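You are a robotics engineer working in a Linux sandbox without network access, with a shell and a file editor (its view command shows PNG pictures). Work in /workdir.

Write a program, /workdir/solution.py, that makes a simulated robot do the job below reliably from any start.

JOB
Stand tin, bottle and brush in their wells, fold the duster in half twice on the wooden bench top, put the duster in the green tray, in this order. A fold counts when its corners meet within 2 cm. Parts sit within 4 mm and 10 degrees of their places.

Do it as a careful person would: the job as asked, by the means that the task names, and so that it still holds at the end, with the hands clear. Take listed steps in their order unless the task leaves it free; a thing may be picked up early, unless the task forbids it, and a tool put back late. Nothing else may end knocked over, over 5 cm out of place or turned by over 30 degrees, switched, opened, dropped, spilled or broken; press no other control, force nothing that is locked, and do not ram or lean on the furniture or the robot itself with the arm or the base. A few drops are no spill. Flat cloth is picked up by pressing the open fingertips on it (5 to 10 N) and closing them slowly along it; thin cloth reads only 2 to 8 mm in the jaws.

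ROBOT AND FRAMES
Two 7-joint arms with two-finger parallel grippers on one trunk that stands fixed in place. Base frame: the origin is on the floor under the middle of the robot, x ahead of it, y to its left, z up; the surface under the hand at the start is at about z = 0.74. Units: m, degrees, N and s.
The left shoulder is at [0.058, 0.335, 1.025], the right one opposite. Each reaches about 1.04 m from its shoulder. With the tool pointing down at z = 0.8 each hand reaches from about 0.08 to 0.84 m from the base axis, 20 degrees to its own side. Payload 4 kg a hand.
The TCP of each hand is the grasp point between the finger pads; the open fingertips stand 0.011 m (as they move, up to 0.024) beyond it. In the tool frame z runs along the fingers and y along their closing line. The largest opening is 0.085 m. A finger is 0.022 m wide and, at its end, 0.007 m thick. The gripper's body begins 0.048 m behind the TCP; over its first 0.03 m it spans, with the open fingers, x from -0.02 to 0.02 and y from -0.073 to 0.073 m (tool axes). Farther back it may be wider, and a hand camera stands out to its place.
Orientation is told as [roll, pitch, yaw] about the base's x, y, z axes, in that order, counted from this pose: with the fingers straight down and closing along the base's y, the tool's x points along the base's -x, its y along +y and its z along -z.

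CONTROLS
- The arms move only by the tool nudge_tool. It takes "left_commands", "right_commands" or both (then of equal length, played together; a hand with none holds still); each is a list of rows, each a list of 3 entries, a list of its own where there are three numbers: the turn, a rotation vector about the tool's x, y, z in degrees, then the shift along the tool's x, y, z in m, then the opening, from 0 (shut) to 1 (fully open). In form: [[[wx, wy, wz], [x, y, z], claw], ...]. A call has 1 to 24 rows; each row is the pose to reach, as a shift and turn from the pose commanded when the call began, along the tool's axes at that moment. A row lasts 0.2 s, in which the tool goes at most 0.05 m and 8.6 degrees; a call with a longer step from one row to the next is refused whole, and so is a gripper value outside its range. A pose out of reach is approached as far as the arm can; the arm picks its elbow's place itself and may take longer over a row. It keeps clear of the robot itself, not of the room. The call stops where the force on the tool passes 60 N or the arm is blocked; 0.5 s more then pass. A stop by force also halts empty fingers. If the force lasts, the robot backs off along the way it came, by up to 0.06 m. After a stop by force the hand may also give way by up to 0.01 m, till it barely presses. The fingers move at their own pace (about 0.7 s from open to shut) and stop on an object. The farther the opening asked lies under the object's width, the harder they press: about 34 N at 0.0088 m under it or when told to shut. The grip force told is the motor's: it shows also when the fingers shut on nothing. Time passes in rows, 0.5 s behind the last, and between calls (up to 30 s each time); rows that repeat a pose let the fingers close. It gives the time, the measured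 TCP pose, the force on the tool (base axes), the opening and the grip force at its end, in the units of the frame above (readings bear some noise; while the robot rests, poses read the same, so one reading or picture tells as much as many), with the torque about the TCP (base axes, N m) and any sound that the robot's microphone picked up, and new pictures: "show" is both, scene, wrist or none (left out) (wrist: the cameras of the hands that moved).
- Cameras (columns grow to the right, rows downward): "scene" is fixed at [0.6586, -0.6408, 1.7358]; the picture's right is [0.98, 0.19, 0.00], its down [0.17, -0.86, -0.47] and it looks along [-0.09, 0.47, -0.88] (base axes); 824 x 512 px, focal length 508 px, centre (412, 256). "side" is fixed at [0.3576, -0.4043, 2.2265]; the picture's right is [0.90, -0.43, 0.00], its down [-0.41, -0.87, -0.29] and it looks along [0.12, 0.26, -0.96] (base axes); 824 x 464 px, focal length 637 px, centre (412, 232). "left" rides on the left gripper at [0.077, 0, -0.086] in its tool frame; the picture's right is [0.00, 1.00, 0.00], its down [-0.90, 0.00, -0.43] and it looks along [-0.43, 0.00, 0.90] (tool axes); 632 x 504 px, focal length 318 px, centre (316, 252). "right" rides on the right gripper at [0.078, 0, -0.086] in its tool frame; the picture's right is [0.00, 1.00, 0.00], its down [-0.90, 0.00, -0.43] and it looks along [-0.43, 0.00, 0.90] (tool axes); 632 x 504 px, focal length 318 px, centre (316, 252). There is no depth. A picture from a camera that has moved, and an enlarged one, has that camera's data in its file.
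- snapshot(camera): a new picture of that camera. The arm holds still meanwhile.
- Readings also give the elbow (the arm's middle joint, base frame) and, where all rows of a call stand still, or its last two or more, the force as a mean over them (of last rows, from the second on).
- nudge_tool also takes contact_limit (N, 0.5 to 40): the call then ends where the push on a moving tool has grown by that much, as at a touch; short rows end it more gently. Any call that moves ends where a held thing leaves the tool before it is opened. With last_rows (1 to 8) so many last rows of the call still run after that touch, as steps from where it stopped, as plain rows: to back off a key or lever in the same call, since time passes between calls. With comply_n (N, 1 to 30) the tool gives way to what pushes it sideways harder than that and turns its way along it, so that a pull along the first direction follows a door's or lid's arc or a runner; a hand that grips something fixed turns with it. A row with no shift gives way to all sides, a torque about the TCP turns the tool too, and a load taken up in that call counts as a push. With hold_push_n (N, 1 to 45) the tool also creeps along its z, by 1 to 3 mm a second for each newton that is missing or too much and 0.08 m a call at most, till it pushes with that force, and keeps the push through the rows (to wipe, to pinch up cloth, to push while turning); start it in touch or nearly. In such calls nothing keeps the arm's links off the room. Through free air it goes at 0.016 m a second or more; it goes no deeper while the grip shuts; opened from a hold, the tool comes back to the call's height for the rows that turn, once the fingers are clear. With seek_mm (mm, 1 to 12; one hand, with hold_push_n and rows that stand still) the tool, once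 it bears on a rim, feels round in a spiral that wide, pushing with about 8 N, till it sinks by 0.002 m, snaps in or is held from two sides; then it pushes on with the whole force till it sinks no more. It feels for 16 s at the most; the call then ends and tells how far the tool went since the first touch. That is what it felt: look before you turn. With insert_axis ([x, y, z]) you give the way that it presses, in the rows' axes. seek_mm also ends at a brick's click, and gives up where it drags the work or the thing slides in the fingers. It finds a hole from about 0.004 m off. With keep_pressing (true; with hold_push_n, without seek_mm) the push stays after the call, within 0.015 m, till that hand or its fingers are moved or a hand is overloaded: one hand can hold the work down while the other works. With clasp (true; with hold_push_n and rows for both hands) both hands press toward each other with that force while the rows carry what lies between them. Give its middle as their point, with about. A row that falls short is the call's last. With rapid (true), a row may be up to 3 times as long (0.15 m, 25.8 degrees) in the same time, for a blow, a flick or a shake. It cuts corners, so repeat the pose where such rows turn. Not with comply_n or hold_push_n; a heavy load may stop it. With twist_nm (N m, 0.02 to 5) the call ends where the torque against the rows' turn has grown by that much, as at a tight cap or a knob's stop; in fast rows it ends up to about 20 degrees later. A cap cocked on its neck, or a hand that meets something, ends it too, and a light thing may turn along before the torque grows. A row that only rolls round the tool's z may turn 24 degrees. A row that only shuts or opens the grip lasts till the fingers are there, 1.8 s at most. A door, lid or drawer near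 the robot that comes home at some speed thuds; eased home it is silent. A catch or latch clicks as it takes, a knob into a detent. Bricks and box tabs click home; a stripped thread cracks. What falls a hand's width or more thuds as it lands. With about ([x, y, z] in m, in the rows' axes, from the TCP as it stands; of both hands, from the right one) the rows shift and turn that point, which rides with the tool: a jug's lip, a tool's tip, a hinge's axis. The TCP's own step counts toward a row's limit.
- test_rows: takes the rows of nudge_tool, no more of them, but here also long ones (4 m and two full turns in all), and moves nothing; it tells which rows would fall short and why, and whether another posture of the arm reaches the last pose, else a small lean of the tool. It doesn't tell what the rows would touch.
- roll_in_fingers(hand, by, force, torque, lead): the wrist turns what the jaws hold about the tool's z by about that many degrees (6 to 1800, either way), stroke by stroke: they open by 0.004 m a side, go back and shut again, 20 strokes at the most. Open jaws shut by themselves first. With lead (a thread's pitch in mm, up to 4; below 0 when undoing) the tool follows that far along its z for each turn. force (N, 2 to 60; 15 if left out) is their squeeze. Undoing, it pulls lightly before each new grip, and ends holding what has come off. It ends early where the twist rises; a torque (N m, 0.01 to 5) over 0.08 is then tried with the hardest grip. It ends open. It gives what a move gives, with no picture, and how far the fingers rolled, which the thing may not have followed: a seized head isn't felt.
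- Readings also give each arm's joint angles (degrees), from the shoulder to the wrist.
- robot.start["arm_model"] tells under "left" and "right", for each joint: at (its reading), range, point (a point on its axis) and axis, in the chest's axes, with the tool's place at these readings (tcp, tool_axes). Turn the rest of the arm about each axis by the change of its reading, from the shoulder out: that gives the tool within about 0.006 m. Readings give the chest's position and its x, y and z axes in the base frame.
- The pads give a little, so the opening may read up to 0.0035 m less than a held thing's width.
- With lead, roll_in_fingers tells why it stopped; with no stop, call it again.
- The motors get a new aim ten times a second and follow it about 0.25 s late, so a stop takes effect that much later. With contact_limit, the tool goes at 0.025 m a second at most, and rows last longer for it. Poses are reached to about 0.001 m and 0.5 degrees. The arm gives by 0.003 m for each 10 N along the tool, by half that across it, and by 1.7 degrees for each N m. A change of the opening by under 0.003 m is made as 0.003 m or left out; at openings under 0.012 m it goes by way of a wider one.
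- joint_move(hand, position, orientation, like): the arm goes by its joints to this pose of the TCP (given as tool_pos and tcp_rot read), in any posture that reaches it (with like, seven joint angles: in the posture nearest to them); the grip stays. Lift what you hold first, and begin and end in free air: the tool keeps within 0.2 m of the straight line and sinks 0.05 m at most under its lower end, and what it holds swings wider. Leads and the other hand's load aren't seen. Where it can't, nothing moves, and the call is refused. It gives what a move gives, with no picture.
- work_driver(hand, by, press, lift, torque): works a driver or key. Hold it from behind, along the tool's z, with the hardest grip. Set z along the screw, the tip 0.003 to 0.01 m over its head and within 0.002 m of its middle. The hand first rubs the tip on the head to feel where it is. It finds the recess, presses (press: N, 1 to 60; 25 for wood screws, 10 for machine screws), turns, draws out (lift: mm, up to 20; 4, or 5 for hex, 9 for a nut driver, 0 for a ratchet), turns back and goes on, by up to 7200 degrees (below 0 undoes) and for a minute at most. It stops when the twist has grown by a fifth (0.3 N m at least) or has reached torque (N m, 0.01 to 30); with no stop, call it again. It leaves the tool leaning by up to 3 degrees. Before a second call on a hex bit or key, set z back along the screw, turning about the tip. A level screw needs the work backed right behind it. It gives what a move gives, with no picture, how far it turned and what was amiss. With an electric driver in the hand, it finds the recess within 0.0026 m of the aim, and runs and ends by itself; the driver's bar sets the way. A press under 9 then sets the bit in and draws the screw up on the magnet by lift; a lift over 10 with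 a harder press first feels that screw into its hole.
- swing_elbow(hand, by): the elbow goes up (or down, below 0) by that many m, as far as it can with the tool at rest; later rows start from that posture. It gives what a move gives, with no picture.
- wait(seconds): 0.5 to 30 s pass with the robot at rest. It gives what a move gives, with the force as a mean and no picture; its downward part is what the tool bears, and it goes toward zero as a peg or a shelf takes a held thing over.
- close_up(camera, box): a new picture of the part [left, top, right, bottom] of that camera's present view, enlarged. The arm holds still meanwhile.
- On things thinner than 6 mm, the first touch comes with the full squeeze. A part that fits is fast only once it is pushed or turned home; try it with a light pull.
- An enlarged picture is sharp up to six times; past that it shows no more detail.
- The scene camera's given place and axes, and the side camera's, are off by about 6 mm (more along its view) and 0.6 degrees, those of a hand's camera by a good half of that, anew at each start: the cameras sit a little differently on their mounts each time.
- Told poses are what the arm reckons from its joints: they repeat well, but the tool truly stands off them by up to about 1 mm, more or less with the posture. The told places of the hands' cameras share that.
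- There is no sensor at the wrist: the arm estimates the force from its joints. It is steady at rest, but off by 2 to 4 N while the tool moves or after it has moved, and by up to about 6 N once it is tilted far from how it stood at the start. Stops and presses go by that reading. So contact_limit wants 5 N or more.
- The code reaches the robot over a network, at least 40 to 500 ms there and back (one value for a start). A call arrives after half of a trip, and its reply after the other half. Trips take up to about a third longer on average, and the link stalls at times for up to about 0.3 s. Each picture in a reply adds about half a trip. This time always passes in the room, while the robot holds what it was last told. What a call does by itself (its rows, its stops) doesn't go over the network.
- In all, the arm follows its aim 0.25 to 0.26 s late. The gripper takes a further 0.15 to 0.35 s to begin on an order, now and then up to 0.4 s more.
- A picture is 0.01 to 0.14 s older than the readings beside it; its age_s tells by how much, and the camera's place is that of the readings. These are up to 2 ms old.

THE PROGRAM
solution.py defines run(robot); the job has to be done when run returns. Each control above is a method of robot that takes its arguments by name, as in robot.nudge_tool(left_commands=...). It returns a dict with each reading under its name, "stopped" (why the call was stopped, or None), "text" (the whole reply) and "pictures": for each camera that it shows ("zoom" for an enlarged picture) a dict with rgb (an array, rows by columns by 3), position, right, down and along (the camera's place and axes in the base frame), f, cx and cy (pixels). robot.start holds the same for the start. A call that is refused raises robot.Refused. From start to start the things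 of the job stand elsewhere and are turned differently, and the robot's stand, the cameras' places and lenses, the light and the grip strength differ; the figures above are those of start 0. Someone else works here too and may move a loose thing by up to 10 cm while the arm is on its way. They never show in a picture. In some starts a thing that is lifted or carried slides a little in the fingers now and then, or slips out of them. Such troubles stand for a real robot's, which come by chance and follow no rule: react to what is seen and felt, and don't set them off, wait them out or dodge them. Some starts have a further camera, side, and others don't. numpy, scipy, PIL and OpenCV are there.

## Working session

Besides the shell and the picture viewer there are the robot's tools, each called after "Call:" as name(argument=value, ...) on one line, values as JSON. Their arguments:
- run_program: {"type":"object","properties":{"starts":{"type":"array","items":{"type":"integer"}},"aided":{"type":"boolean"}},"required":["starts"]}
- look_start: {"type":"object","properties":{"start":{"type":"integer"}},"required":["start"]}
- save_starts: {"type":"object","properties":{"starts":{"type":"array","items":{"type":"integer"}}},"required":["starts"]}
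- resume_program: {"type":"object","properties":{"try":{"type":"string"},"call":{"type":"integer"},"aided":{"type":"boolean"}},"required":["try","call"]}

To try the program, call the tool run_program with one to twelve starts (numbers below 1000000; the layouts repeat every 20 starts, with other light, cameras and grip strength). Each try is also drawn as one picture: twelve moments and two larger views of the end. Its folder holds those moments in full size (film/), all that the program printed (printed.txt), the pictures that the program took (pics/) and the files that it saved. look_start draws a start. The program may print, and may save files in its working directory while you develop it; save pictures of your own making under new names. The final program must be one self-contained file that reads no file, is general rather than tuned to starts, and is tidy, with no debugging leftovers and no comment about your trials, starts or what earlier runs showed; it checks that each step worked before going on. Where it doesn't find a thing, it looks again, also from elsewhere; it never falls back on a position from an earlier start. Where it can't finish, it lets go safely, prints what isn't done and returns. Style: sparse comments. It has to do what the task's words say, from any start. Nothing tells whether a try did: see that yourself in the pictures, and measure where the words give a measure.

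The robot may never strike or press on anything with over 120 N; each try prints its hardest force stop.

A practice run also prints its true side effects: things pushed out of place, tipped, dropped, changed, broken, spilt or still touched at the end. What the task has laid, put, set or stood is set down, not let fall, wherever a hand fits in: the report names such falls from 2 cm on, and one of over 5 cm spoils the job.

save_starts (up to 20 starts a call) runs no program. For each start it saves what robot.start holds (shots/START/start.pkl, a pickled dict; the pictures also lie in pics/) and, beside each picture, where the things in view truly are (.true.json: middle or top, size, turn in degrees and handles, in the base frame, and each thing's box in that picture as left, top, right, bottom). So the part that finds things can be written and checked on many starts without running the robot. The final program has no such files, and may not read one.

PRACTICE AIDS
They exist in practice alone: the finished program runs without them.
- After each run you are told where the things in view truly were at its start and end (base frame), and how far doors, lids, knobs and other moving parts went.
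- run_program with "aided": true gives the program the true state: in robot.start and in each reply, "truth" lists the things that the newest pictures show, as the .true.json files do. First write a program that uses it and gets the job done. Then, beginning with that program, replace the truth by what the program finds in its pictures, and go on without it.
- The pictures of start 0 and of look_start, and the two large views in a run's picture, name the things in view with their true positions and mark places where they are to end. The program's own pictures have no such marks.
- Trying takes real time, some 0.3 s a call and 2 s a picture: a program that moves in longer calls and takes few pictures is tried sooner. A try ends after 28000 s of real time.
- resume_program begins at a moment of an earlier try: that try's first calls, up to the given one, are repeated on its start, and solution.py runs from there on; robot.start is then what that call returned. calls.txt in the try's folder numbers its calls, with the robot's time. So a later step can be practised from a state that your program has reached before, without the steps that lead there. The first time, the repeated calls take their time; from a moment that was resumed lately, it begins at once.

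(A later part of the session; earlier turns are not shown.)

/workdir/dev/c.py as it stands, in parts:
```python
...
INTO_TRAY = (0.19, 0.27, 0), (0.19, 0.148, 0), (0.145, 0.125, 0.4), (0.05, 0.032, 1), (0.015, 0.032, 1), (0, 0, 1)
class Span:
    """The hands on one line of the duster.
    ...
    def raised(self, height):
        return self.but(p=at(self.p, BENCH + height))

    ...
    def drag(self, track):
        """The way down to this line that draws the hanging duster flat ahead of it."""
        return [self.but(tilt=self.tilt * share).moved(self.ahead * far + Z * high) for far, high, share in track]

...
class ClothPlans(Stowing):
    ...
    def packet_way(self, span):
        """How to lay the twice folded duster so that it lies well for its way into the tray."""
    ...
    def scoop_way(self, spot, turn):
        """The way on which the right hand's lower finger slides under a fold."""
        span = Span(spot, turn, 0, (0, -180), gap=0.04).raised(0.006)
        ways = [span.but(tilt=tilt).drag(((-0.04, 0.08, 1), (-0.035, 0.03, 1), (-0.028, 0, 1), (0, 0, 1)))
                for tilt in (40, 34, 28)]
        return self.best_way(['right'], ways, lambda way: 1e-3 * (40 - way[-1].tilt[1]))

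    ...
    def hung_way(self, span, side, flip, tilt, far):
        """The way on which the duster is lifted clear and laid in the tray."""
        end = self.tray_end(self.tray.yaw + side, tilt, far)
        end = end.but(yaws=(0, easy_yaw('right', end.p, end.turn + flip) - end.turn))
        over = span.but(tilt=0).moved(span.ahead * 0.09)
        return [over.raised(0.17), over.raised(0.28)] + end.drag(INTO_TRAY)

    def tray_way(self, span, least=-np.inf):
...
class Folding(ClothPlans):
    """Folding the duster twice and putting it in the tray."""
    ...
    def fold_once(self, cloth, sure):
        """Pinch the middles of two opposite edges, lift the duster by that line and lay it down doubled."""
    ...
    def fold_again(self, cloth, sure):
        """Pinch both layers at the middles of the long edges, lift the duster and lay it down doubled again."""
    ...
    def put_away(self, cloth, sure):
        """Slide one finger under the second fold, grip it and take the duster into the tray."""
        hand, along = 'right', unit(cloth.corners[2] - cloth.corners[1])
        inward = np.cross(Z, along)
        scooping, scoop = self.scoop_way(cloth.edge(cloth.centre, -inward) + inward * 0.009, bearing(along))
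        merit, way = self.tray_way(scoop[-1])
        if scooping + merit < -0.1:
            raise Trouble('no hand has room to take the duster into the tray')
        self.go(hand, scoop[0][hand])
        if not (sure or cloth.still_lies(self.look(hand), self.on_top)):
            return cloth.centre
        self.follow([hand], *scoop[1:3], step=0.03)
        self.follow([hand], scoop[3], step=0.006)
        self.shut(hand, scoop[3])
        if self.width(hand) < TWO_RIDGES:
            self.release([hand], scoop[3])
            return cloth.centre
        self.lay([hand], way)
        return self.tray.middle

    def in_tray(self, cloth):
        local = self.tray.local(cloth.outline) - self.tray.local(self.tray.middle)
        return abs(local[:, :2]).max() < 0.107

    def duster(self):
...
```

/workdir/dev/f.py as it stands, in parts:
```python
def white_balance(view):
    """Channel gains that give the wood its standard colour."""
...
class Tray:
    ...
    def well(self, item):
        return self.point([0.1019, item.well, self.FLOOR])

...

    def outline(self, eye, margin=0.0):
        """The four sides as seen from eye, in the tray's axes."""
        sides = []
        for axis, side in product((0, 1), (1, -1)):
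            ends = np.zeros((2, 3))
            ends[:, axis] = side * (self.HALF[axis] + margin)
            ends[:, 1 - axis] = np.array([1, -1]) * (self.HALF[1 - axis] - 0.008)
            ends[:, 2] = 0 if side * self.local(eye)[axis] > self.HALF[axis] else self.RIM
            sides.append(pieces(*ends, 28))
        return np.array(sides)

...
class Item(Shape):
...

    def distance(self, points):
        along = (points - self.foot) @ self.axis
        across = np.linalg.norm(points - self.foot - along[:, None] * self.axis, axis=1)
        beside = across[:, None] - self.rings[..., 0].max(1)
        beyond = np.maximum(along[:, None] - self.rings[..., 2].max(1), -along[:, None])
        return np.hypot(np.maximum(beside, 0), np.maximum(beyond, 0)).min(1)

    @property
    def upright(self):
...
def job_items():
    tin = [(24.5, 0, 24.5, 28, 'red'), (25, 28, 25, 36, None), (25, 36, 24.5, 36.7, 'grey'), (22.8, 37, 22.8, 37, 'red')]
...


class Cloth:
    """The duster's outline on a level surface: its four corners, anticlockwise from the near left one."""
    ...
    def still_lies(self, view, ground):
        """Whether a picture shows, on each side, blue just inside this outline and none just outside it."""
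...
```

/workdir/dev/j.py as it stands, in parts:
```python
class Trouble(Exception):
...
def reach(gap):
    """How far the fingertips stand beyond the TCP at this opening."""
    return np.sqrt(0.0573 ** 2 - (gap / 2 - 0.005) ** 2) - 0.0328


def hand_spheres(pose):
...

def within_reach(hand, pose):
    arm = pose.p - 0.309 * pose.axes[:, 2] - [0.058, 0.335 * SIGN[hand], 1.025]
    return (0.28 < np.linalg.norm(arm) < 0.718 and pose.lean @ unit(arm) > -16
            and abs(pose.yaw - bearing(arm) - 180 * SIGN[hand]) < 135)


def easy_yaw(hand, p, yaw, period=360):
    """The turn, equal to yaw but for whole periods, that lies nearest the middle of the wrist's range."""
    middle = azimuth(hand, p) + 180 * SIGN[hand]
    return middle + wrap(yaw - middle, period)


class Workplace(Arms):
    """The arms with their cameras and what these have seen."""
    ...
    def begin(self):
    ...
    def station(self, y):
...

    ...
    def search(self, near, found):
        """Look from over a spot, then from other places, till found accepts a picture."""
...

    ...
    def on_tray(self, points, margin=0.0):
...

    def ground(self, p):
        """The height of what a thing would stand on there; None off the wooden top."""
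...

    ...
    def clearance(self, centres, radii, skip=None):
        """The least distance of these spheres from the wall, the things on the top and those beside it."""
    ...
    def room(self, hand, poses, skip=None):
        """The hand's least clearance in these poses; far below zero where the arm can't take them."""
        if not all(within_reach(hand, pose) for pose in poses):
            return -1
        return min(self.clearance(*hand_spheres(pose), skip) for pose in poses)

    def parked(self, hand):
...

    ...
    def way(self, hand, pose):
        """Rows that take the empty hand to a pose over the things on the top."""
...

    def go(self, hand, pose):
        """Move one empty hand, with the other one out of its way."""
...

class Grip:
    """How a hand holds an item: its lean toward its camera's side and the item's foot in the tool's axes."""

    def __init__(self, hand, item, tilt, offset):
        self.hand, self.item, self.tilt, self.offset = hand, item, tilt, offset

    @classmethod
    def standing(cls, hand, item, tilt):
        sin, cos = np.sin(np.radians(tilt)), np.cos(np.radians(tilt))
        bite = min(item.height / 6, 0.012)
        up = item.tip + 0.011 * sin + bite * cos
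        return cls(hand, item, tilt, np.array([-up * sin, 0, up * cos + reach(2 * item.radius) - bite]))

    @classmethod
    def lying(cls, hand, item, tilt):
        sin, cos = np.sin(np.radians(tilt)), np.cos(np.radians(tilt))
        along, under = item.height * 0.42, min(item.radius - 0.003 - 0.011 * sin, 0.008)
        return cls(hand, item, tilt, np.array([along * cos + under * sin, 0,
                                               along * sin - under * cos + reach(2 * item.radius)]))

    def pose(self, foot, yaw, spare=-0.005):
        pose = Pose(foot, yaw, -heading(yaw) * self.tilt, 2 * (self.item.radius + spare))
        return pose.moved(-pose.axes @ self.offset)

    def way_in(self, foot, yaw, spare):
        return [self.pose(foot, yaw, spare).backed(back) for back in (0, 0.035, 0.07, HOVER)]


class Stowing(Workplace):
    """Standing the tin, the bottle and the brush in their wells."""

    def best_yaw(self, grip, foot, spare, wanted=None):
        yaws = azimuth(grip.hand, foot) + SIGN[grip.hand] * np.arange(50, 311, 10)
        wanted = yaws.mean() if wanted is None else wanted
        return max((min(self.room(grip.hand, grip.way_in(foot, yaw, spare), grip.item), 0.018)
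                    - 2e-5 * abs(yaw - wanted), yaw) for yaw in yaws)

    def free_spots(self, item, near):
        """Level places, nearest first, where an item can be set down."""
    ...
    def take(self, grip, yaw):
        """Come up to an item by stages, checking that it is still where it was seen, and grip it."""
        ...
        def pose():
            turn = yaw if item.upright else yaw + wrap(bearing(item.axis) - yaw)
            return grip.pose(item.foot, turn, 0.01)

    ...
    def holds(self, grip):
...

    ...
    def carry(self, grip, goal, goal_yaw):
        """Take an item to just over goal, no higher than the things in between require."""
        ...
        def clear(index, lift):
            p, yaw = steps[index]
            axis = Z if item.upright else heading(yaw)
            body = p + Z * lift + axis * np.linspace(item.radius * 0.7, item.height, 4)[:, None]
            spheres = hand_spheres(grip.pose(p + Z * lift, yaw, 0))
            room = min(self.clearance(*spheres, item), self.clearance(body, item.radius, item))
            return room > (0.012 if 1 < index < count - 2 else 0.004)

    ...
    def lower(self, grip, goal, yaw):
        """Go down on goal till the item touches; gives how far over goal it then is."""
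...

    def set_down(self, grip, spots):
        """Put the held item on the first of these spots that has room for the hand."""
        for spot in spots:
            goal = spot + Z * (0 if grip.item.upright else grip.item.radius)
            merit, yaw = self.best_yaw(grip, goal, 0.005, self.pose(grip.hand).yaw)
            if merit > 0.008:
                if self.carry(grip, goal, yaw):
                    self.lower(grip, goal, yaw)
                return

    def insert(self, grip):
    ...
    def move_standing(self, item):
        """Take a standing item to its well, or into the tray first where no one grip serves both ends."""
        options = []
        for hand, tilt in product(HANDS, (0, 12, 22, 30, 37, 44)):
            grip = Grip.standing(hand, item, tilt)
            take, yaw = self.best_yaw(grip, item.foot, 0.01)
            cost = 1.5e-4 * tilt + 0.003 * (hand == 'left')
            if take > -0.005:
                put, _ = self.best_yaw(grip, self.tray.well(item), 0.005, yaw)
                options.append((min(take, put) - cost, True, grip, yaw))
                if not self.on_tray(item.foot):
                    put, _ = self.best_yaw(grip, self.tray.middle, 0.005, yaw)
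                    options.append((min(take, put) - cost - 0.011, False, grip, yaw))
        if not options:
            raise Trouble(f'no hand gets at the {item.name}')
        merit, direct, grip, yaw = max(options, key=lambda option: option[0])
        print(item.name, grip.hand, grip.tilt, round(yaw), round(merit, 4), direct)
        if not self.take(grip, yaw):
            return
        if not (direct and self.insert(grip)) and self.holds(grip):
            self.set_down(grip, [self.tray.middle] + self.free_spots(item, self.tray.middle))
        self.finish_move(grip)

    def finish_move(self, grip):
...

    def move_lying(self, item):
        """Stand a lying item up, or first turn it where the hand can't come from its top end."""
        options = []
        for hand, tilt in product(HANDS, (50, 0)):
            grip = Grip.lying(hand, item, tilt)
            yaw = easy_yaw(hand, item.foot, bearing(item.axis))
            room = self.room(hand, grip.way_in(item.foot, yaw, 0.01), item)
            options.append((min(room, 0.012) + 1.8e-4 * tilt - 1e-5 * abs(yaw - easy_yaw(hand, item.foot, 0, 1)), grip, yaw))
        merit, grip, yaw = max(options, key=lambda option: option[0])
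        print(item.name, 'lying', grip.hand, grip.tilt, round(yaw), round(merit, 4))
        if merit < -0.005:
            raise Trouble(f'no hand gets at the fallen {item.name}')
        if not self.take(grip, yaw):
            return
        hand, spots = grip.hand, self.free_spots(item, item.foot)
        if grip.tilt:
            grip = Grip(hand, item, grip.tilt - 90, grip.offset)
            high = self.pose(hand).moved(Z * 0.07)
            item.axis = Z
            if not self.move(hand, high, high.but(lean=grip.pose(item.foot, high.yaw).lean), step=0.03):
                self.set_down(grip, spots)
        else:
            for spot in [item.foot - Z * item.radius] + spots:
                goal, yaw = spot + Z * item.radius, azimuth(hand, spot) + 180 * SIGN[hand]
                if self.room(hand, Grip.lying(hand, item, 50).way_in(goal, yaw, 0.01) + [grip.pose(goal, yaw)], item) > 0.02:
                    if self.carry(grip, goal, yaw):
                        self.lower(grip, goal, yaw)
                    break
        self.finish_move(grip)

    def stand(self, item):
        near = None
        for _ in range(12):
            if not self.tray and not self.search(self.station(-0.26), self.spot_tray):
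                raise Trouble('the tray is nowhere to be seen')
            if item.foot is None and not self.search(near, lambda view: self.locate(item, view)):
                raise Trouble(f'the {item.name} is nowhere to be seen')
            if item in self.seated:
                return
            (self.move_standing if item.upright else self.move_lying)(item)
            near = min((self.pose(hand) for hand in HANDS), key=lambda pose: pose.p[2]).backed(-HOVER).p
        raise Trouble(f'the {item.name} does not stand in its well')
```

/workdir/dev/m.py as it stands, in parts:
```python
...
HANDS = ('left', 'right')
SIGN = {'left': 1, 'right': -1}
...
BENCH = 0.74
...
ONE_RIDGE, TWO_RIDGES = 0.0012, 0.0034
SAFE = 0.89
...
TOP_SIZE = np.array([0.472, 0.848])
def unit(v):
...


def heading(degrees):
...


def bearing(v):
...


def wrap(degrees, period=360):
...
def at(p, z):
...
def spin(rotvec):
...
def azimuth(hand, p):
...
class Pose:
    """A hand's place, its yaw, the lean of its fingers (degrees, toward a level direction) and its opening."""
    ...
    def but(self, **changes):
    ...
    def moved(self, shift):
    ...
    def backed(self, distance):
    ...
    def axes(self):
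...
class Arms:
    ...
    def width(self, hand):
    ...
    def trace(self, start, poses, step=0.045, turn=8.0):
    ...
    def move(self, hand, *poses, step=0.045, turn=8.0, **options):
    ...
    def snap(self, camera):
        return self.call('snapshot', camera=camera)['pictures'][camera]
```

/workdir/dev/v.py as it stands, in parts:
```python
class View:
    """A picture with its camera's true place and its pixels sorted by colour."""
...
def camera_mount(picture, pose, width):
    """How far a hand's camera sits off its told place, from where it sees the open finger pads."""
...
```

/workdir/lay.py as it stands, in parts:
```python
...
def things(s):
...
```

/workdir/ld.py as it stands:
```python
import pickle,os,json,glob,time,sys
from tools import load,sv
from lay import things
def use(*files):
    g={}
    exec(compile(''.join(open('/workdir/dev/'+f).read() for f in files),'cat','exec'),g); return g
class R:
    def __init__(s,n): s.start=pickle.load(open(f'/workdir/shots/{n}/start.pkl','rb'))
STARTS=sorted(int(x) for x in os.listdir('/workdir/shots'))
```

```bash
cd /workdir; cp dev/j.py dev/j_old.py; python3 - <<'E'
import re
s=open('dev/j.py').read()
s=re.sub(r"\n *(print\(|self\.note\()[^\n]*","",s)
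a=s.index("class Grip:"); b=s.index("    def way_in")
s=s[:a]+'''class Grip:
    """How a hand holds an item. The hand's lean and the item's axis are told for a yaw of zero.

    The fingertips reach by bite beyond the point that lies so far along that axis from the item's foot.
    """

    def __init__(self, hand, item, lean, axis, along, bite):
        self.hand, self.item, self.lean, self.axis, self.along, self.bite = hand, item, lean, axis, along, bite
        self.offset = Z * (reach(2 * item.radius) - bite) - along * axis @ Pose(X, 0, lean).axes

    @classmethod
    def standing(cls, hand, item, tilt):
        sin, cos = np.sin(np.radians(tilt)), np.cos(np.radians(tilt))
        bite = min(item.height / 6, 0.012)
        return cls(hand, item, -X * tilt, Z, item.tip + 0.011 * sin + bite * cos, bite)

    @classmethod
    def lying(cls, hand, item, lean, axis):
        dip = abs(np.sin(np.radians(lean))) @ [0.011, item.radius + 0.01, 0]
        under = min(item.radius - 0.003 - dip, 0.008)
        return cls(hand, item, lean, axis, item.height * 0.44, under / np.cos(np.radians(np.linalg.norm(lean))))

    def pose(self, foot, yaw, spare=-0.005):
        pose = Pose(foot, yaw, spin(Z * yaw) @ self.lean, 2 * (self.item.radius + spare))
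        return pose.moved(-pose.axes @ self.offset)

'''+s[b:]
s=s.replace("wrap(bearing(item.axis) - yaw)","wrap(bearing(item.axis) - yaw, 180)")
s=s.replace("""            axis = Z if item.upright else heading(yaw)
            body = p + Z * lift + axis * np""","""            body = p + Z * lift + spin(Z * yaw) @ grip.axis * np""")
s=s.replace("""        for spot in spots:
            goal = spot + Z * (0 if grip.item.upright else grip.item.radius)
            merit, yaw = self.best_yaw(grip, goal, 0.005, self.pose(grip.hand).yaw)
            if merit > 0.008:
                if self.carry(grip, goal, yaw):
                    self.lower(grip, goal, yaw)
                return
""","""        for spot in spots:
            merit, yaw = self.best_yaw(grip, spot, 0.005, self.pose(grip.hand).yaw)
            if merit > 0.008:
                return self.carry(grip, spot, yaw) and self.lower(grip, spot, yaw)
        return self.lower(grip, at(self.pose(grip.hand).backed(-grip.offset[2]).p, BENCH), self.pose(grip.hand).yaw)
""")
s=s.replace("        merit, direct, grip, yaw = max(options, key=lambda option: option[0])","        _, direct, grip, yaw = max(options, key=lambda option: option[0])")
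a=s.index("    def move_lying"); b=s.index("    def stand(")
s=s[:a]+'''    def lying_grip(self, item, foot, turn, ways):
        """The best of these leans and axes for an item that lies at this bearing: its merit, grip and yaw."""
        options = []
        for hand, (lean, axis) in product(HANDS, ways):
            grip, yaw = Grip.lying(hand, item, lean, axis), easy_yaw(hand, foot, turn - bearing(axis))
            poses = grip.way_in(foot, yaw, 0.01)
            centres, radii = hand_spheres(poses[0])
            room = min(self.room(hand, poses, item), (self.tray.distance(centres) - radii).min(), 0.012)
            awkward = abs(yaw - easy_yaw(hand, foot, 0, 1))
            options.append((room - 1e-4 * np.linalg.norm(lean) - 1e-5 * awkward, grip, yaw))
        return max(options, key=lambda option: option[0])

    def stand_up(self, item, grip):
        """Turn an item, gripped from its top end, upright and set it down."""
        hand, high = grip.hand, self.pose(grip.hand).moved(Z * 0.06)
        grip, item.axis = Grip(hand, item, grip.lean + X * 90, Z, grip.along, grip.bite), Z
        spots = [spot for spot in self.free_spots(item, high.p) if not self.on_tray(spot)]
        _, yaw = self.best_yaw(grip, at(high.p, BENCH), 0.005, high.yaw)
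        if not self.move(hand, high, grip.pose(high.p, yaw).but(p=high.p + Z * 0.01), step=0.03) and self.holds(grip):
            self.set_down(grip, spots + self.free_spots(item, high.p))

    def lay_aside(self, item, grip):
        """Move a lying item to where a hand can come from its top end."""
        hand, now = grip.hand, self.pose(grip.hand)
        for spot, turn in product(self.free_spots(item, item.foot)[:40], (180, 120, -120)):
            turn += azimuth(hand, spot)
            goal = spot + Z * item.radius - heading(turn) * grip.along
            yaw = easy_yaw(hand, goal, turn - bearing(grip.axis))
            if (self.lying_grip(item, goal, turn, FROM_TOP)[0] > 0.004
                    and self.room(hand, grip.way_in(goal, yaw, 0.01), item) > 0.008):
                return self.carry(grip, goal, yaw) and self.lower(grip, goal, yaw)
        return self.move(hand, now)

    def move_lying(self, item):
        for ways, deal, least in ((FROM_TOP, self.stand_up, -0.002), (FROM_ABOVE, self.lay_aside, -0.008)):
            merit, grip, yaw = self.lying_grip(item, item.foot, bearing(item.axis), ways)
            if merit > least:
                if self.take(grip, yaw):
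                    deal(item, grip)
                    self.finish_move(grip)
                return
        raise Trouble(f'no hand gets at the fallen {item.name}')

'''+s[b:]
s=s.replace("""        hand, now = grip.hand, self.pose(grip.hand)
        for spot, turn""","""        hand = grip.hand
        for spot, turn""").replace("""                return self.carry(grip, goal, yaw) and self.lower(grip, goal, yaw)
        return self.move(hand, now)
""","""                if self.carry(grip, goal, yaw):
                    self.lower(grip, goal, yaw)
                return
""")
s=s.replace("""                return self.carry(grip, spot, yaw) and self.lower(grip, spot, yaw)
        return self.lower(grip, at(self.pose(grip.hand).backed(-grip.offset[2]).p, BENCH), self.pose(grip.hand).yaw)
""","""                if self.carry(grip, spot, yaw):
                    self.lower(grip, spot, yaw)
                return
        raise Trouble(f'there is no place to set the {grip.item.name} down')
""")
s=s.replace("class Stowing(Workplace):",'''FROM_TOP = [(-X * 50, X)]
FROM_ABOVE = list(product((0 * X, -X * 20, -X * 35, X * 20, Y * 12, -Y * 12, Y * 22, -Y * 22), (X, -X)))


class Stowing(Workplace):''')
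open('dev/j.py','w').write(s)
s=open('dev/f.py').read()
s=s.replace('''    def outline(self, eye, margin=0.0):''','''    def distance(self, points):
        """How far points are from the walls and the deck."""
        local = self.local(points)
        outside = (abs(local[:, :2]) - self.HALF).max(1)
        level = np.where(outside > 0, outside, np.minimum(-outside - 0.003, 0.062 - local[:, 0]))
        return np.hypot(np.maximum(level, 0), np.maximum(local[:, 2] - self.RIM, 0))

    def outline(self, eye, margin=0.0):''')
open('dev/f.py','w').write(s)
E
cat > dev/z.py <<'E'


class Job(Folding):
    def __init__(self, robot):
        super().__init__(robot)
        self.left_to_do = [f'stand the {item.name} in its well' for item in self.items]
        self.left_to_do += ['fold the duster twice', 'put the duster in the tray']

    def work(self):
        self.begin()
        for item in self.items:
            self.stand(item)
            self.left_to_do.pop(0)
        self.duster()
        self.left_to_do.clear()

    def put_down(self):
        """Lower whatever the hands still hold till it rests, let go and rise."""
        holding = [h for h in HANDS if self.state[h + '_gripper_force'] > 5 and self.width(h) > ONE_RIDGE]
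        if holding:
            down = {h: self.pose(h).but(p=at(self.pose(h).p, BENCH + 0.03)) for h in holding}
            self.play({h: self.trace(self.pose(h), [down[h]], 0.01) for h in holding}, contact_limit=6)
            self.play({h: [self.pose(h).but(gap=self.width(h) + 0.02)] for h in holding})
        low = [h for h in HANDS if self.pose(h).p[2] < SAFE]
        if low:
            self.play({h: self.trace(self.pose(h), [self.pose(h).backed(0.12)], 0.02) for h in low})


def run(robot):
    job = Job(robot)
    try:
        job.work()
    except (Trouble, robot.Refused) as trouble:
        print(f'Stopped: {trouble}. Not done:', ', '.join(job.left_to_do))
        job.put_down()
E
cat > dev/d.py <<'E'

import traceback,time,os,re,pickle
_log=open('log.txt','w')
np.set_printoptions(precision=1,suppress=True,linewidth=200)
def print(*a):
    _log.write(' '.join(str(x) for x in a)+'\n'); _log.flush()
NAME={'tin':'polish tin','bottle':'oil bottle','brush':'track brush'}
def startno(): return int(re.search(r'start(\d+)', os.getcwd()).group(1))
def thing(a,name): return next((t for t in a.state.get('truth',[]) if t['name']==name),None)
def T(a): return f"{a.state['time']:.0f}s"
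def after(cls,name,fn):
    old=getattr(cls,name)
    def new(a,*p,**k):
        r=old(a,*p,**k)
        try: fn(a,r,*p)
        except Exception: print('hook',name,traceback.format_exc()[-200:])
        return r
    setattr(cls,name,new)
def note(a,tag,item,hand):
    t=thing(a,NAME[item.name]); p=a.pose(hand); g=thing(a,'green tray')
    s=f"{T(a)} {item.name} {tag} w{a.width(hand)*1000:.1f}"
    if t:
        c=np.array(t['centre']); s+=f" inhand{(c-p.p)@p.axes*1000} tilt{t['tilt']} z{(t['foot_top_z'][0]-BENCH)*1000:.0f}"
        if g: s+=f" well{(c-Tray(*g['centre'][:2],g['yaw']).well(item))[:2]*1000}"
    print(s)
after(Stowing,'take',lambda a,r,g,yaw: print(T(a),g.item.name,'take',r,g.hand,g.lean[:2],round(yaw),'' if g.item.upright else 'LYING'))
after(Stowing,'lower',lambda a,r,g,*p: r>0.003 and note(a,'touch %.0f'%(r*1000),g.item,g.hand))
after(Stowing,'finish_move',lambda a,r,g: note(a,'let go '+('seated' if g.item in a.seated else 'NOT SEATED'),g.item,g.hand))
after(Workplace,'unwind',lambda a,r,h: print(T(a),'unwind',h))
def dus(a,tag=''):
    t=thing(a,'duster') or (tag=='seen' and getattr(a,'ld',None)); s=f"{T(a)} {tag} w{a.width('left')*1000:.1f}/{a.width('right')*1000:.1f}"
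    if tag=='seen': s=f"{T(a)} seen {a.cloth.size*1000} {a.cloth.fill:.2f} yaw{a.cloth.yaw:.0f} folds {a.cloth.folds}"+(f" intray {a.tray.local(a.cloth.centre)[:2]*1000+[40,0]} {abs((a.tray.local(a.cloth.outline)+[.04,0,0])[:,:2]).max()*1000:.0f}" if a.on_tray(a.cloth.centre) else '')
    if t:
        C=np.array(t['own_corners']); D=lambda i,j: round(1000*np.linalg.norm(C[i]-C[j])); V=lambda i,j:'(%d %d %d)'%tuple(np.round((C[i]-C[j])*1000))
        s+=f" top{(t['top_z']-.74)*1000:.0f}"
        if D(0,1)<100: s+=f" MAX {max(D(i,j) for i in range(4) for j in range(4))} 0-3{V(0,3)} 1-2{V(1,2)} 3-2{V(3,2)}"
        elif D(0,3)<100: s+=f" 0-3{V(0,3)} 1-2{V(1,2)} len {D(0,1)} {D(3,2)}"
    print(s)
after(Folding,'survey_cloth',lambda a,r,*p: dus(a,'seen'))
after(Folding,'pinch',lambda a,r,*p: dus(a,'pinch'))
after(Folding,'unpinch',lambda a,r,*p: dus(a,'UNPINCH'))
after(Folding,'shut',lambda a,r,*p: dus(a,'shut'))
after(Folding,'come_down',lambda a,r,*p: r or print(T(a),'MOVED'))
_release=Folding.release
def release(a,hands,span):
    dus(a,'laid tilt%s turn%.0f'%(span.tilt,span.turn)); _release(a,hands,span)
Folding.release=release
def look(a,hand):
    pic=a.snap(hand); a.ld=thing(a,'duster'); return View(pic,a.mount[hand],a.gains[hand])
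Workplace.look=look
_play=Arms.play
def play(a,tracks,**o):
    if a.state['time']>480: raise SystemError('too long')
    r=_play(a,tracks,**o)
    for h,rows in tracks.items():
        e=np.linalg.norm(a.pose(h).p-rows[-1].p); ang=np.degrees(Rotation.from_matrix(a.pose(h).axes.T@rows[-1].axes).magnitude())
        txt=' '.join(l for l in a.state['text'].split('\n') if not l.startswith(('left_','right_','time','chest')) and 'allow a turn' not in l)
        if not o and (r or e>0.012 or ang>2.5 or 'out of reach' in txt):
            print('OFF',T(a),h,round(e*1000),round(ang),np.round(rows[-1].p*1000),round(rows[-1].yaw),np.round(rows[-1].lean[:2]),np.round(a.state[h+'_joint angles']).astype(int),str(r)[:60],txt[:130])
    return r
Arms.play=play
_run=run
def run(robot):
    try: _run(robot); print('end')
    except Exception: print(traceback.format_exc())
E
cat > mkd.sh <<'E'
#!/bin/bash
cd /workdir; ./mk.sh dev/m.py dev/v.py dev/f.py dev/j.py dev/c.py dev/z.py "$@"
E
chmod +x mkd.sh; ./mkd.sh dev/d.py; grep -n "grip.tilt\|\.tilt" dev/j.py; python3 -m pyflakes solution.py 2>&1 | head
cat > t21.py <<'E'
from ld import *
import numpy as np
g=use('m.py','v.py','f.py','j.py','c.py'); globals().update(g)
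o=use('m.py','v.py','f.py','j_old.py')
it=job_items()[1]
print(Grip.standing('left',it,30).pose(np.array([.5,0,.74]),150).p, o['Grip'].standing('left',it,30).pose(np.array([.5,0,.74]),150).p)
g1=Grip.lying('left',it,-X*50,X); print(g1.offset, o['Grip'].lying('left',it,50).offset, Grip('left',it,g1.lean+X*90,Z,g1.along,g1.bite).offset)
rng=np.random.default_rng(0); res=[]
for s in range(20):
    T=things(s); a=Folding(R(s)); b=np.array(T['wooden bench top']['top'][:2]); a.low,a.high=b-TOP_SIZE/2,b+TOP_SIZE/2
    t=T['green tray']; a.tray=Tray(*t['centre'][:2],t['yaw']); it=a.items[1+s%2]; r=''
    for k in range(20):
        p=at(rng.uniform(a.low+[0.1,0.1],a.high-[0.04,0.1]),BENCH); turn=rng.uniform(0,360)
        if a.tray.distance(p+np.outer([-.04,0,.04],heading(turn))).min()<0.02: continue
        foot=at(p,a.ground(p)+it.radius)-heading(turn)*0.04
        r+='A' if a.lying_grip(it,foot,turn,FROM_TOP)[0]>-0.002 else 'b' if a.lying_grip(it,foot,turn,FROM_ABOVE)[0]>-0.008 else ('T' if a.on_tray(p,0.06) else 'W')
    res.append(r)
print(res, {c:''.join(res).count(c) for c in 'AbTW'})
E
python3 t21.py
```

```text
python3.13: No module named pyflakes
[0.49513754 0.00280734 0.79861722] [0.49513754 0.00280734 0.79861722]
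[0.027717   0.         0.04759036] [0.0307267  0.         0.05117717] [0.027717   0.         0.04759036]
['bAbAbAbAAbAAbA', 'bbAbbAAbbAAbbbbbb', 'bAAAAbbbAAbAb', 'bAAbbAbbbbAAbb', 'AAbAAbbbAbbbbbbAbb', 'bbbAbAbbbAbbbb', 'AbAbbAAAbbAbA', 'AbAAAAAAAAbbAbbA', 'AAbAbbbbbbAbAAbb', 'bAAAAbAAAAbbAAA', 'bAbbbAAAbAbbbbb', 'AbbAAAAbbAbbAbb', 'AbAbbAbAbAb', 'bAAAbAbbAAAbb', 'AAbbAbAbAAAbAbbA', 'bAAAbbAbAbAbbA', 'bAbAbbbAAbbAbAbA', 'bAAAAbAAAbbbAbbA', 'AAAbbbbbbbAAAbAb', 'bAbbAAAbbbAbbbbbbb'] {'A': 137, 'b': 163, 'T': 0, 'W': 0}
```

```bash
cd /workdir; sed -i 's/axis, item.height \* 0.44, under \/ np.cos(np.radians(np.linalg.norm(lean))))/axis, max(item.height * 0.44, 0.024), bite)/; s/        under = min(item.radius - 0.003 - dip, 0.008)/        bite = min(item.radius - 0.003 - dip, 0.008) \/ np.cos(np.radians(np.linalg.norm(lean)))/' dev/j.py; cat > t22.py <<'E'
from ld import *
import numpy as np
g=use('m.py','v.py','f.py','j.py','c.py','z.py'); globals().update(g)
np.set_printoptions(precision=1,suppress=True,linewidth=200)
def rect(c,size,yaw):
    cs=np.array([[-1,1,0],[-1,-1,0],[1,-1,0],[1,1,0],[-1,1,0]])*np.r_[size,0]/2@spin(Z*yaw).T+at(c,BENCH+.002)
    return Cloth(np.concatenate([np.linspace(cs[i],cs[i+1],200) for i in range(4)]),BENCH+.002,True)
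class Mock(Job):
    def pose(a,h): return a.P[h].but(gap=a.gap[h])
    def play(a,tracks,**o):
        for h,rows in tracks.items():
            last=a.P[h]
            for r in rows:
                assert np.linalg.norm(r.p-last.p)<0.05,(h,r.p,last.p)
                assert np.degrees(Rotation.from_matrix(last.axes.T@r.axes).magnitude())<8.6
                if not within_reach(h,r): a.bad+=1
                last=r
            a.P[h]=rows[-1]; a.gap[h]=rows[-1].gap; a.state[h+'_width']=max(rows[-1].gap,a.w[h]); a.rows+=len(rows)/len(tracks)
    def look(a,h): return None
    def unwind(a,h): print('unwind')
for s in range(20):
    T=things(s); a=Mock(R(s)); b=np.array(T['wooden bench top']['top'][:2]); a.low,a.high=b-TOP_SIZE/2,b+TOP_SIZE/2
    t=T['green tray']; a.tray=Tray(*t['centre'][:2],t['yaw']); a.bad=a.rows=0
    a.P={h:a.parked(h) for h in HANDS}; a.w=dict(left=0.003 if s%2 else 0.004,right=0.004)
    it=a.items[1]; it.axis=heading(s*37); it.foot=a.station(0.1)+Z*it.radius; a.take=lambda g,y:(a.go(g.hand,g.pose(it.foot,y)),True)[1]; a.holds=lambda g:True; a.locate=lambda *p:0
    for h in HANDS: a.state[h+'_joint angles']=[0,5,0,100,0,75,0]
    a.move_lying(it); out=[a.bad]; a.bad=0
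    for it in a.items: it.foot=a.tray.well(it); it.axis=Z
    c=a.fold_once(rect(T['duster']['centre'],(.315,.315),7),True); out.append(a.bad); a.bad=0
    cl=rect(c,(.159,.32),0); way=a.packet_way; keep={}
    def pw(sp): keep['w']=way(sp); return keep['w']
    a.packet_way=pw; c=a.fold_again(cl,True); out.append(a.bad); a.bad=0
    cl=rect(c,(.16,.163),keep['w'][-1].turn); a.put_away(cl,True); out.append(a.bad)
    a.put_down(); print(s,out,a.rows,cl.folds,a.in_tray(rect(a.tray.middle,(.16,.16),a.tray.yaw)),end=' | ')
for s in (0,3,5,12):
    a=Job(R(s)); T=things(s); b=np.array(T['wooden bench top']['top'][:2]); a.low,a.high=b-TOP_SIZE/2,b+TOP_SIZE/2
    pic=a.state['pictures']['left']; v=View(pic,camera_mount(pic,a.pose('left'),a.width('left'))); v=View(pic,camera_mount(pic,a.pose('left'),a.width('left')),white_balance(v))
    C=np.array(T['duster']['own_corners']); o=np.concatenate([np.linspace(C[i],C[(i+1)%4],250) for i in range(4)])
    print([bool(Cloth(o+d,BENCH,True).still_lies(v,a.on_top)) for d in (0*X,X*.008,X*.02,-X*.02,Y*.02,-Y*.02,X*.06)])
E
python3 t22.py
```

```text
0 [0, 0, 0, 0] 326.0 2 True | 1 [0, 0, 0, 0] 325.0 2 True | 2 [0, 0, 0, 0] 308.0 2 True | 3 [0, 0, 0, 1] 336.0 2 True | 4 [0, 0, 0, 0] 326.0 2 True | 5 [0, 0, 0, 0] 339.0 2 True | 6 [0, 0, 0, 0] 354.0 2 True | 7 [0, 0, 0, 0] 333.0 2 True | 8 [0, 0, 0, 0] 347.0 2 True | 9 [0, 0, 0, 0] 336.0 2 True | 10 [0, 0, 0, 0] 337.0 2 True | 11 [0, 0, 2, 1] 334.0 2 True | 12 [0, 0, 0, 1] 320.0 2 True | Traceback (most recent call last):
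  File "/workdir/t22.py", line 33, in <module>
    cl=rect(c,(.16,.163),keep['w'][-1].turn); a.put_away(cl,True); out.append(a.bad)
                                              ~~~~~~~~~~^^^^^^^^^
  File "cat", line 1208, in put_away
Trouble: no hand has room to take the duster into the tray
```

```bash
cd /workdir; cat > t23.py <<'E'
from ld import *
import numpy as np
g=use('m.py','v.py','f.py','j.py','c.py','z.py'); globals().update(g)
np.set_printoptions(precision=0,suppress=True,linewidth=200)
s=13
T=things(s); a=Job(R(s)); b=np.array(T['wooden bench top']['top'][:2]); a.low,a.high=b-TOP_SIZE/2,b+TOP_SIZE/2
t=T['green tray']; a.tray=Tray(*t['centre'][:2],t['yaw'])
for it in a.items: it.foot=a.tray.well(it)
e=a.packet_way(Span([0.5,0,0.9],0,0.058,(180,-180),(10,20)))[-1]
for d in (0*X,X*.01,-X*.01,Y*.01,-Y*.01):
  for dt in (0,5,-5):
    m,sc=a.scoop_way(e.p+d,e.turn+dt); m2,w=a.tray_way(sc[-1]); print(d*1000,dt,round(m,3),round(m2,3),end=' | ')
print()
for sp in w:
    p=sp['right']; arm=p.p-0.309*p.axes[:,2]-[0.058,-0.335,1.025]; print(p.p*1000,round(np.linalg.norm(arm),3),round(p.lean@unit(arm)),round(p.yaw-bearing(arm)+180))
E
python3 t23.py
```

```text
[0. 0. 0.] 0 0.0 -0.017 | [0. 0. 0.] 5 0.0 -0.017 | [0. 0. 0.] -5 0.0 -3.045 | [10.  0.  0.] 0 0.0 -3.045 | [10.  0.  0.] 5 0.0 -3.045 | [10.  0.  0.] -5 0.0 -3.045 | [-10.  -0.  -0.] 0 0.0 -0.017 | [-10.  -0.  -0.] 5 0.0 -0.017 | [-10.  -0.  -0.] -5 0.0 -0.017 | [ 0. 10.  0.] 0 0.0 -3.045 | [ 0. 10.  0.] 5 0.0 -3.045 | [ 0. 10.  0.] -5 0.0 -3.045 | [ -0. -10.  -0.] 0 0.0 -0.017 | [ -0. -10.  -0.] 5 0.0 -0.017 | [ -0. -10.  -0.] -5 0.0 -0.017 | 
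[522.  99. 934.] 0.672 0 -58
[ 522.   99. 1044.] 0.715 0 -58
[ 679. -364. 1047.] 0.704 0 81
[ 679. -364.  925.] 0.656 0 81
[ 631. -354.  902.] 0.553 9 79
[ 532. -333.  807.] 0.358 23 73
[ 498. -325.  807.] 0.326 22 72
[ 483. -322.  775.] 0.307 23 71
```

```bash
cd /workdir; python3 - <<'E'
s=open('dev/c.py').read()
s=s.replace("""        over = span.but(tilt=0).moved(span.ahead * 0.09)
        return [over.raised(0.17), over.raised(0.28)] + end.drag(INTO_TRAY)""","""        over = span.but(tilt=15)
        return [over.moved(span.ahead * 0.08).raised(0.16), over.raised(0.275)] + end.drag(INTO_TRAY)""")
s=s.replace("scooping + merit < -0.1:","scooping + merit < -0.08:")
open('dev/c.py','w').write(s)
s=open('dev/j.py').read()
a=s.index("def within_reach"); b=s.index("def easy_yaw")
s=s[:a]+'''def reach_left(hand, pose):
    """How far, about, a pose lies inside what the arm can take."""
    arm = pose.p - 0.309 * pose.axes[:, 2] - [0.058, 0.335 * SIGN[hand], 1.025]
    length, twist = np.linalg.norm(arm), abs(pose.yaw - bearing(arm) - 180 * SIGN[hand])
    return min(length - 0.28, 0.718 - length, (pose.lean @ arm / length + 16) * 0.002, (135 - twist) * 0.002)


def within_reach(hand, pose):
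    return reach_left(hand, pose) > 0


'''+s[b:]
s=s.replace('''        """The hand's least clearance in these poses; far below zero where the arm can't take them."""
        if not all(within_reach(hand, pose) for pose in poses):
            return -1
        return min(self.clearance(*hand_spheres(pose), skip) for pose in poses)''','''        """The hand's least clearance in these poses; below zero also where the arm can't take them."""
        room = 0.006 + 2 * min(reach_left(hand, pose) for pose in poses)
        if room < -0.03:
            return room
        return min(room, self.clearance(*map(np.concatenate, zip(*map(hand_spheres, poses))), skip))''')
open('dev/j.py','w').write(s)
E
python3 t22.py; python3 t19.py
```

```text
0 [0, 0, 0, 0] 326.0 2 True | 1 [0, 0, 0, 0] 327.0 2 True | 2 [0, 0, 0, 0] 295.0 2 True | 3 [0, 0, 0, 1] 336.0 2 True | 4 [0, 0, 0, 0] 328.0 2 True | 5 [0, 0, 0, 0] 342.0 2 True | 6 [0, 0, 0, 0] 342.0 2 True | 7 [0, 0, 0, 0] 332.0 2 True | 8 [0, 0, 0, 0] 344.0 2 True | 9 [0, 0, 0, 0] 336.0 2 True | 10 [0, 0, 0, 0] 338.0 2 True | 11 [0, 0, 0, 0] 339.0 2 True | 12 [0, 0, 0, 1] 320.0 2 True | 13 [0, 0, 0, 0] 366.0 2 True | 14 [0, 0, 0, 0] 326.0 2 True | 15 [0, 0, 0, 0] 338.0 2 True | 16 [0, 0, 1, 1] 323.0 2 True | 17 [0, 0, 0, 1] 334.0 2 True | 18 [0, 0, 0, 1] 364.0 2 True | 19 [0, 0, 0, 0] 337.0 2 True | [True, True, False, False, False, False, False]
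[True, True, False, False, False, False, False]
[True, True, False, False, False, False, False]
[True, True, False, False, False, False, False]
0 2.0 at [541.  76.] -10 [15. 35.] room 11 | scoop 40.0 154 | drawn -88 32.0 -178 far 67 room 23 1.0s
1 -12.0 at [410.  73.] -20 [15. 35.] room 11 | scoop 40.0 111 | drawn -102 32.0 -192 far 67 room 27 0.7s
2 175.0 at [482. -57.] 0 [ 5. 20.] room 16 | scoop 40.0 82 | drawn -95 32.0 -185 far 67 room 22 0.7s
3 -12.0 at [549.  69.] -10 [15. 35.] room 10 | scoop 40.0 145 | drawn -102 32.0 -192 far 67 room 29 0.7s
4 -13.0 at [544.  72.] -10 [15. 35.] room 10 | scoop 40.0 151 | drawn -103 32.0 -193 far 67 room 28 0.8s
5 -87.0 at [483. 226.] 0 [15. 35.] room 12 | scoop 40.0 101 | drawn -87 0.0 -177 far 58 room 10 6.2s
6 81.0 at [538.  94.] -10 [15. 35.] room 11 | scoop 40.0 86 | hung -9 8.0 -279 far 67 room 39 3.8s
7 28.0 at [405.  71.] -20 [15. 35.] room 11 | scoop 40.0 82 | drawn -62 24.0 -152 far 67 room 14 0.7s
8 33.0 at [390.  52.] -30 [15. 35.] room 14 | scoop 40.0 15 | hung 123 32.0 -147 far 67 room 30 4.9s
9 17.0 at [ 466. -114.] 20 [ 5. 20.] room 14 | scoop 40.0 15 | drawn -73 16.0 -163 far 67 room 22 2.5s
10 -115.0 at [456.  54.] -20 [15. 35.] room 12 | scoop 40.0 169 | hung 155 32.0 -115 far 67 room 33 4.9s
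11 -25.0 at [491.  17.] -30 [15. 35.] room 12 | scoop 40.0 149 | drawn -115 32.0 -205 far 67 room 13 1.3s
12 -11.0 at [547.  65.] -10 [15. 35.] room 10 | scoop 40.0 135 | drawn -101 32.0 -191 far 67 room 29 0.8s
13 78.0 at [529. 102.] -10 [15. 35.] room 12 | scoop 40.0 114 | hung 168 24.0 -102 far 67 room 33 5.2s
14 3.0 at [417.  79.] -20 [15. 35.] room 12 | scoop 40.0 128 | drawn -87 24.0 -177 far 67 room 25 2.0s
15 16.0 at [322.  54.] 0 [ 5. 20.] room 26 | scoop 40.0 62 | drawn -74 24.0 -164 far 67 room 26 1.4s
16 -7.0 at [515.   8.] -20 [15. 35.] room 12 | scoop 40.0 166 | drawn -97 32.0 -187 far 67 room 10 1.8s
17 -21.0 at [507.   2.] -20 [15. 35.] room 12 | scoop 40.0 122 | drawn -111 32.0 -201 far 67 room 27 0.5s
18 150.0 at [544.  62.] -10 [15. 35.] room 10 | scoop 40.0 133 | hung 60 16.0 -210 far 67 room 12 2.6s
19 8.0 at [450.  23.] -20 [15. 35.] room 10 | scoop 40.0 114 | drawn -82 24.0 -172 far 67 room 25 1.0s
```

```bash
cd /workdir; ./mkd.sh dev/d.py
```

```text
(no output)
```

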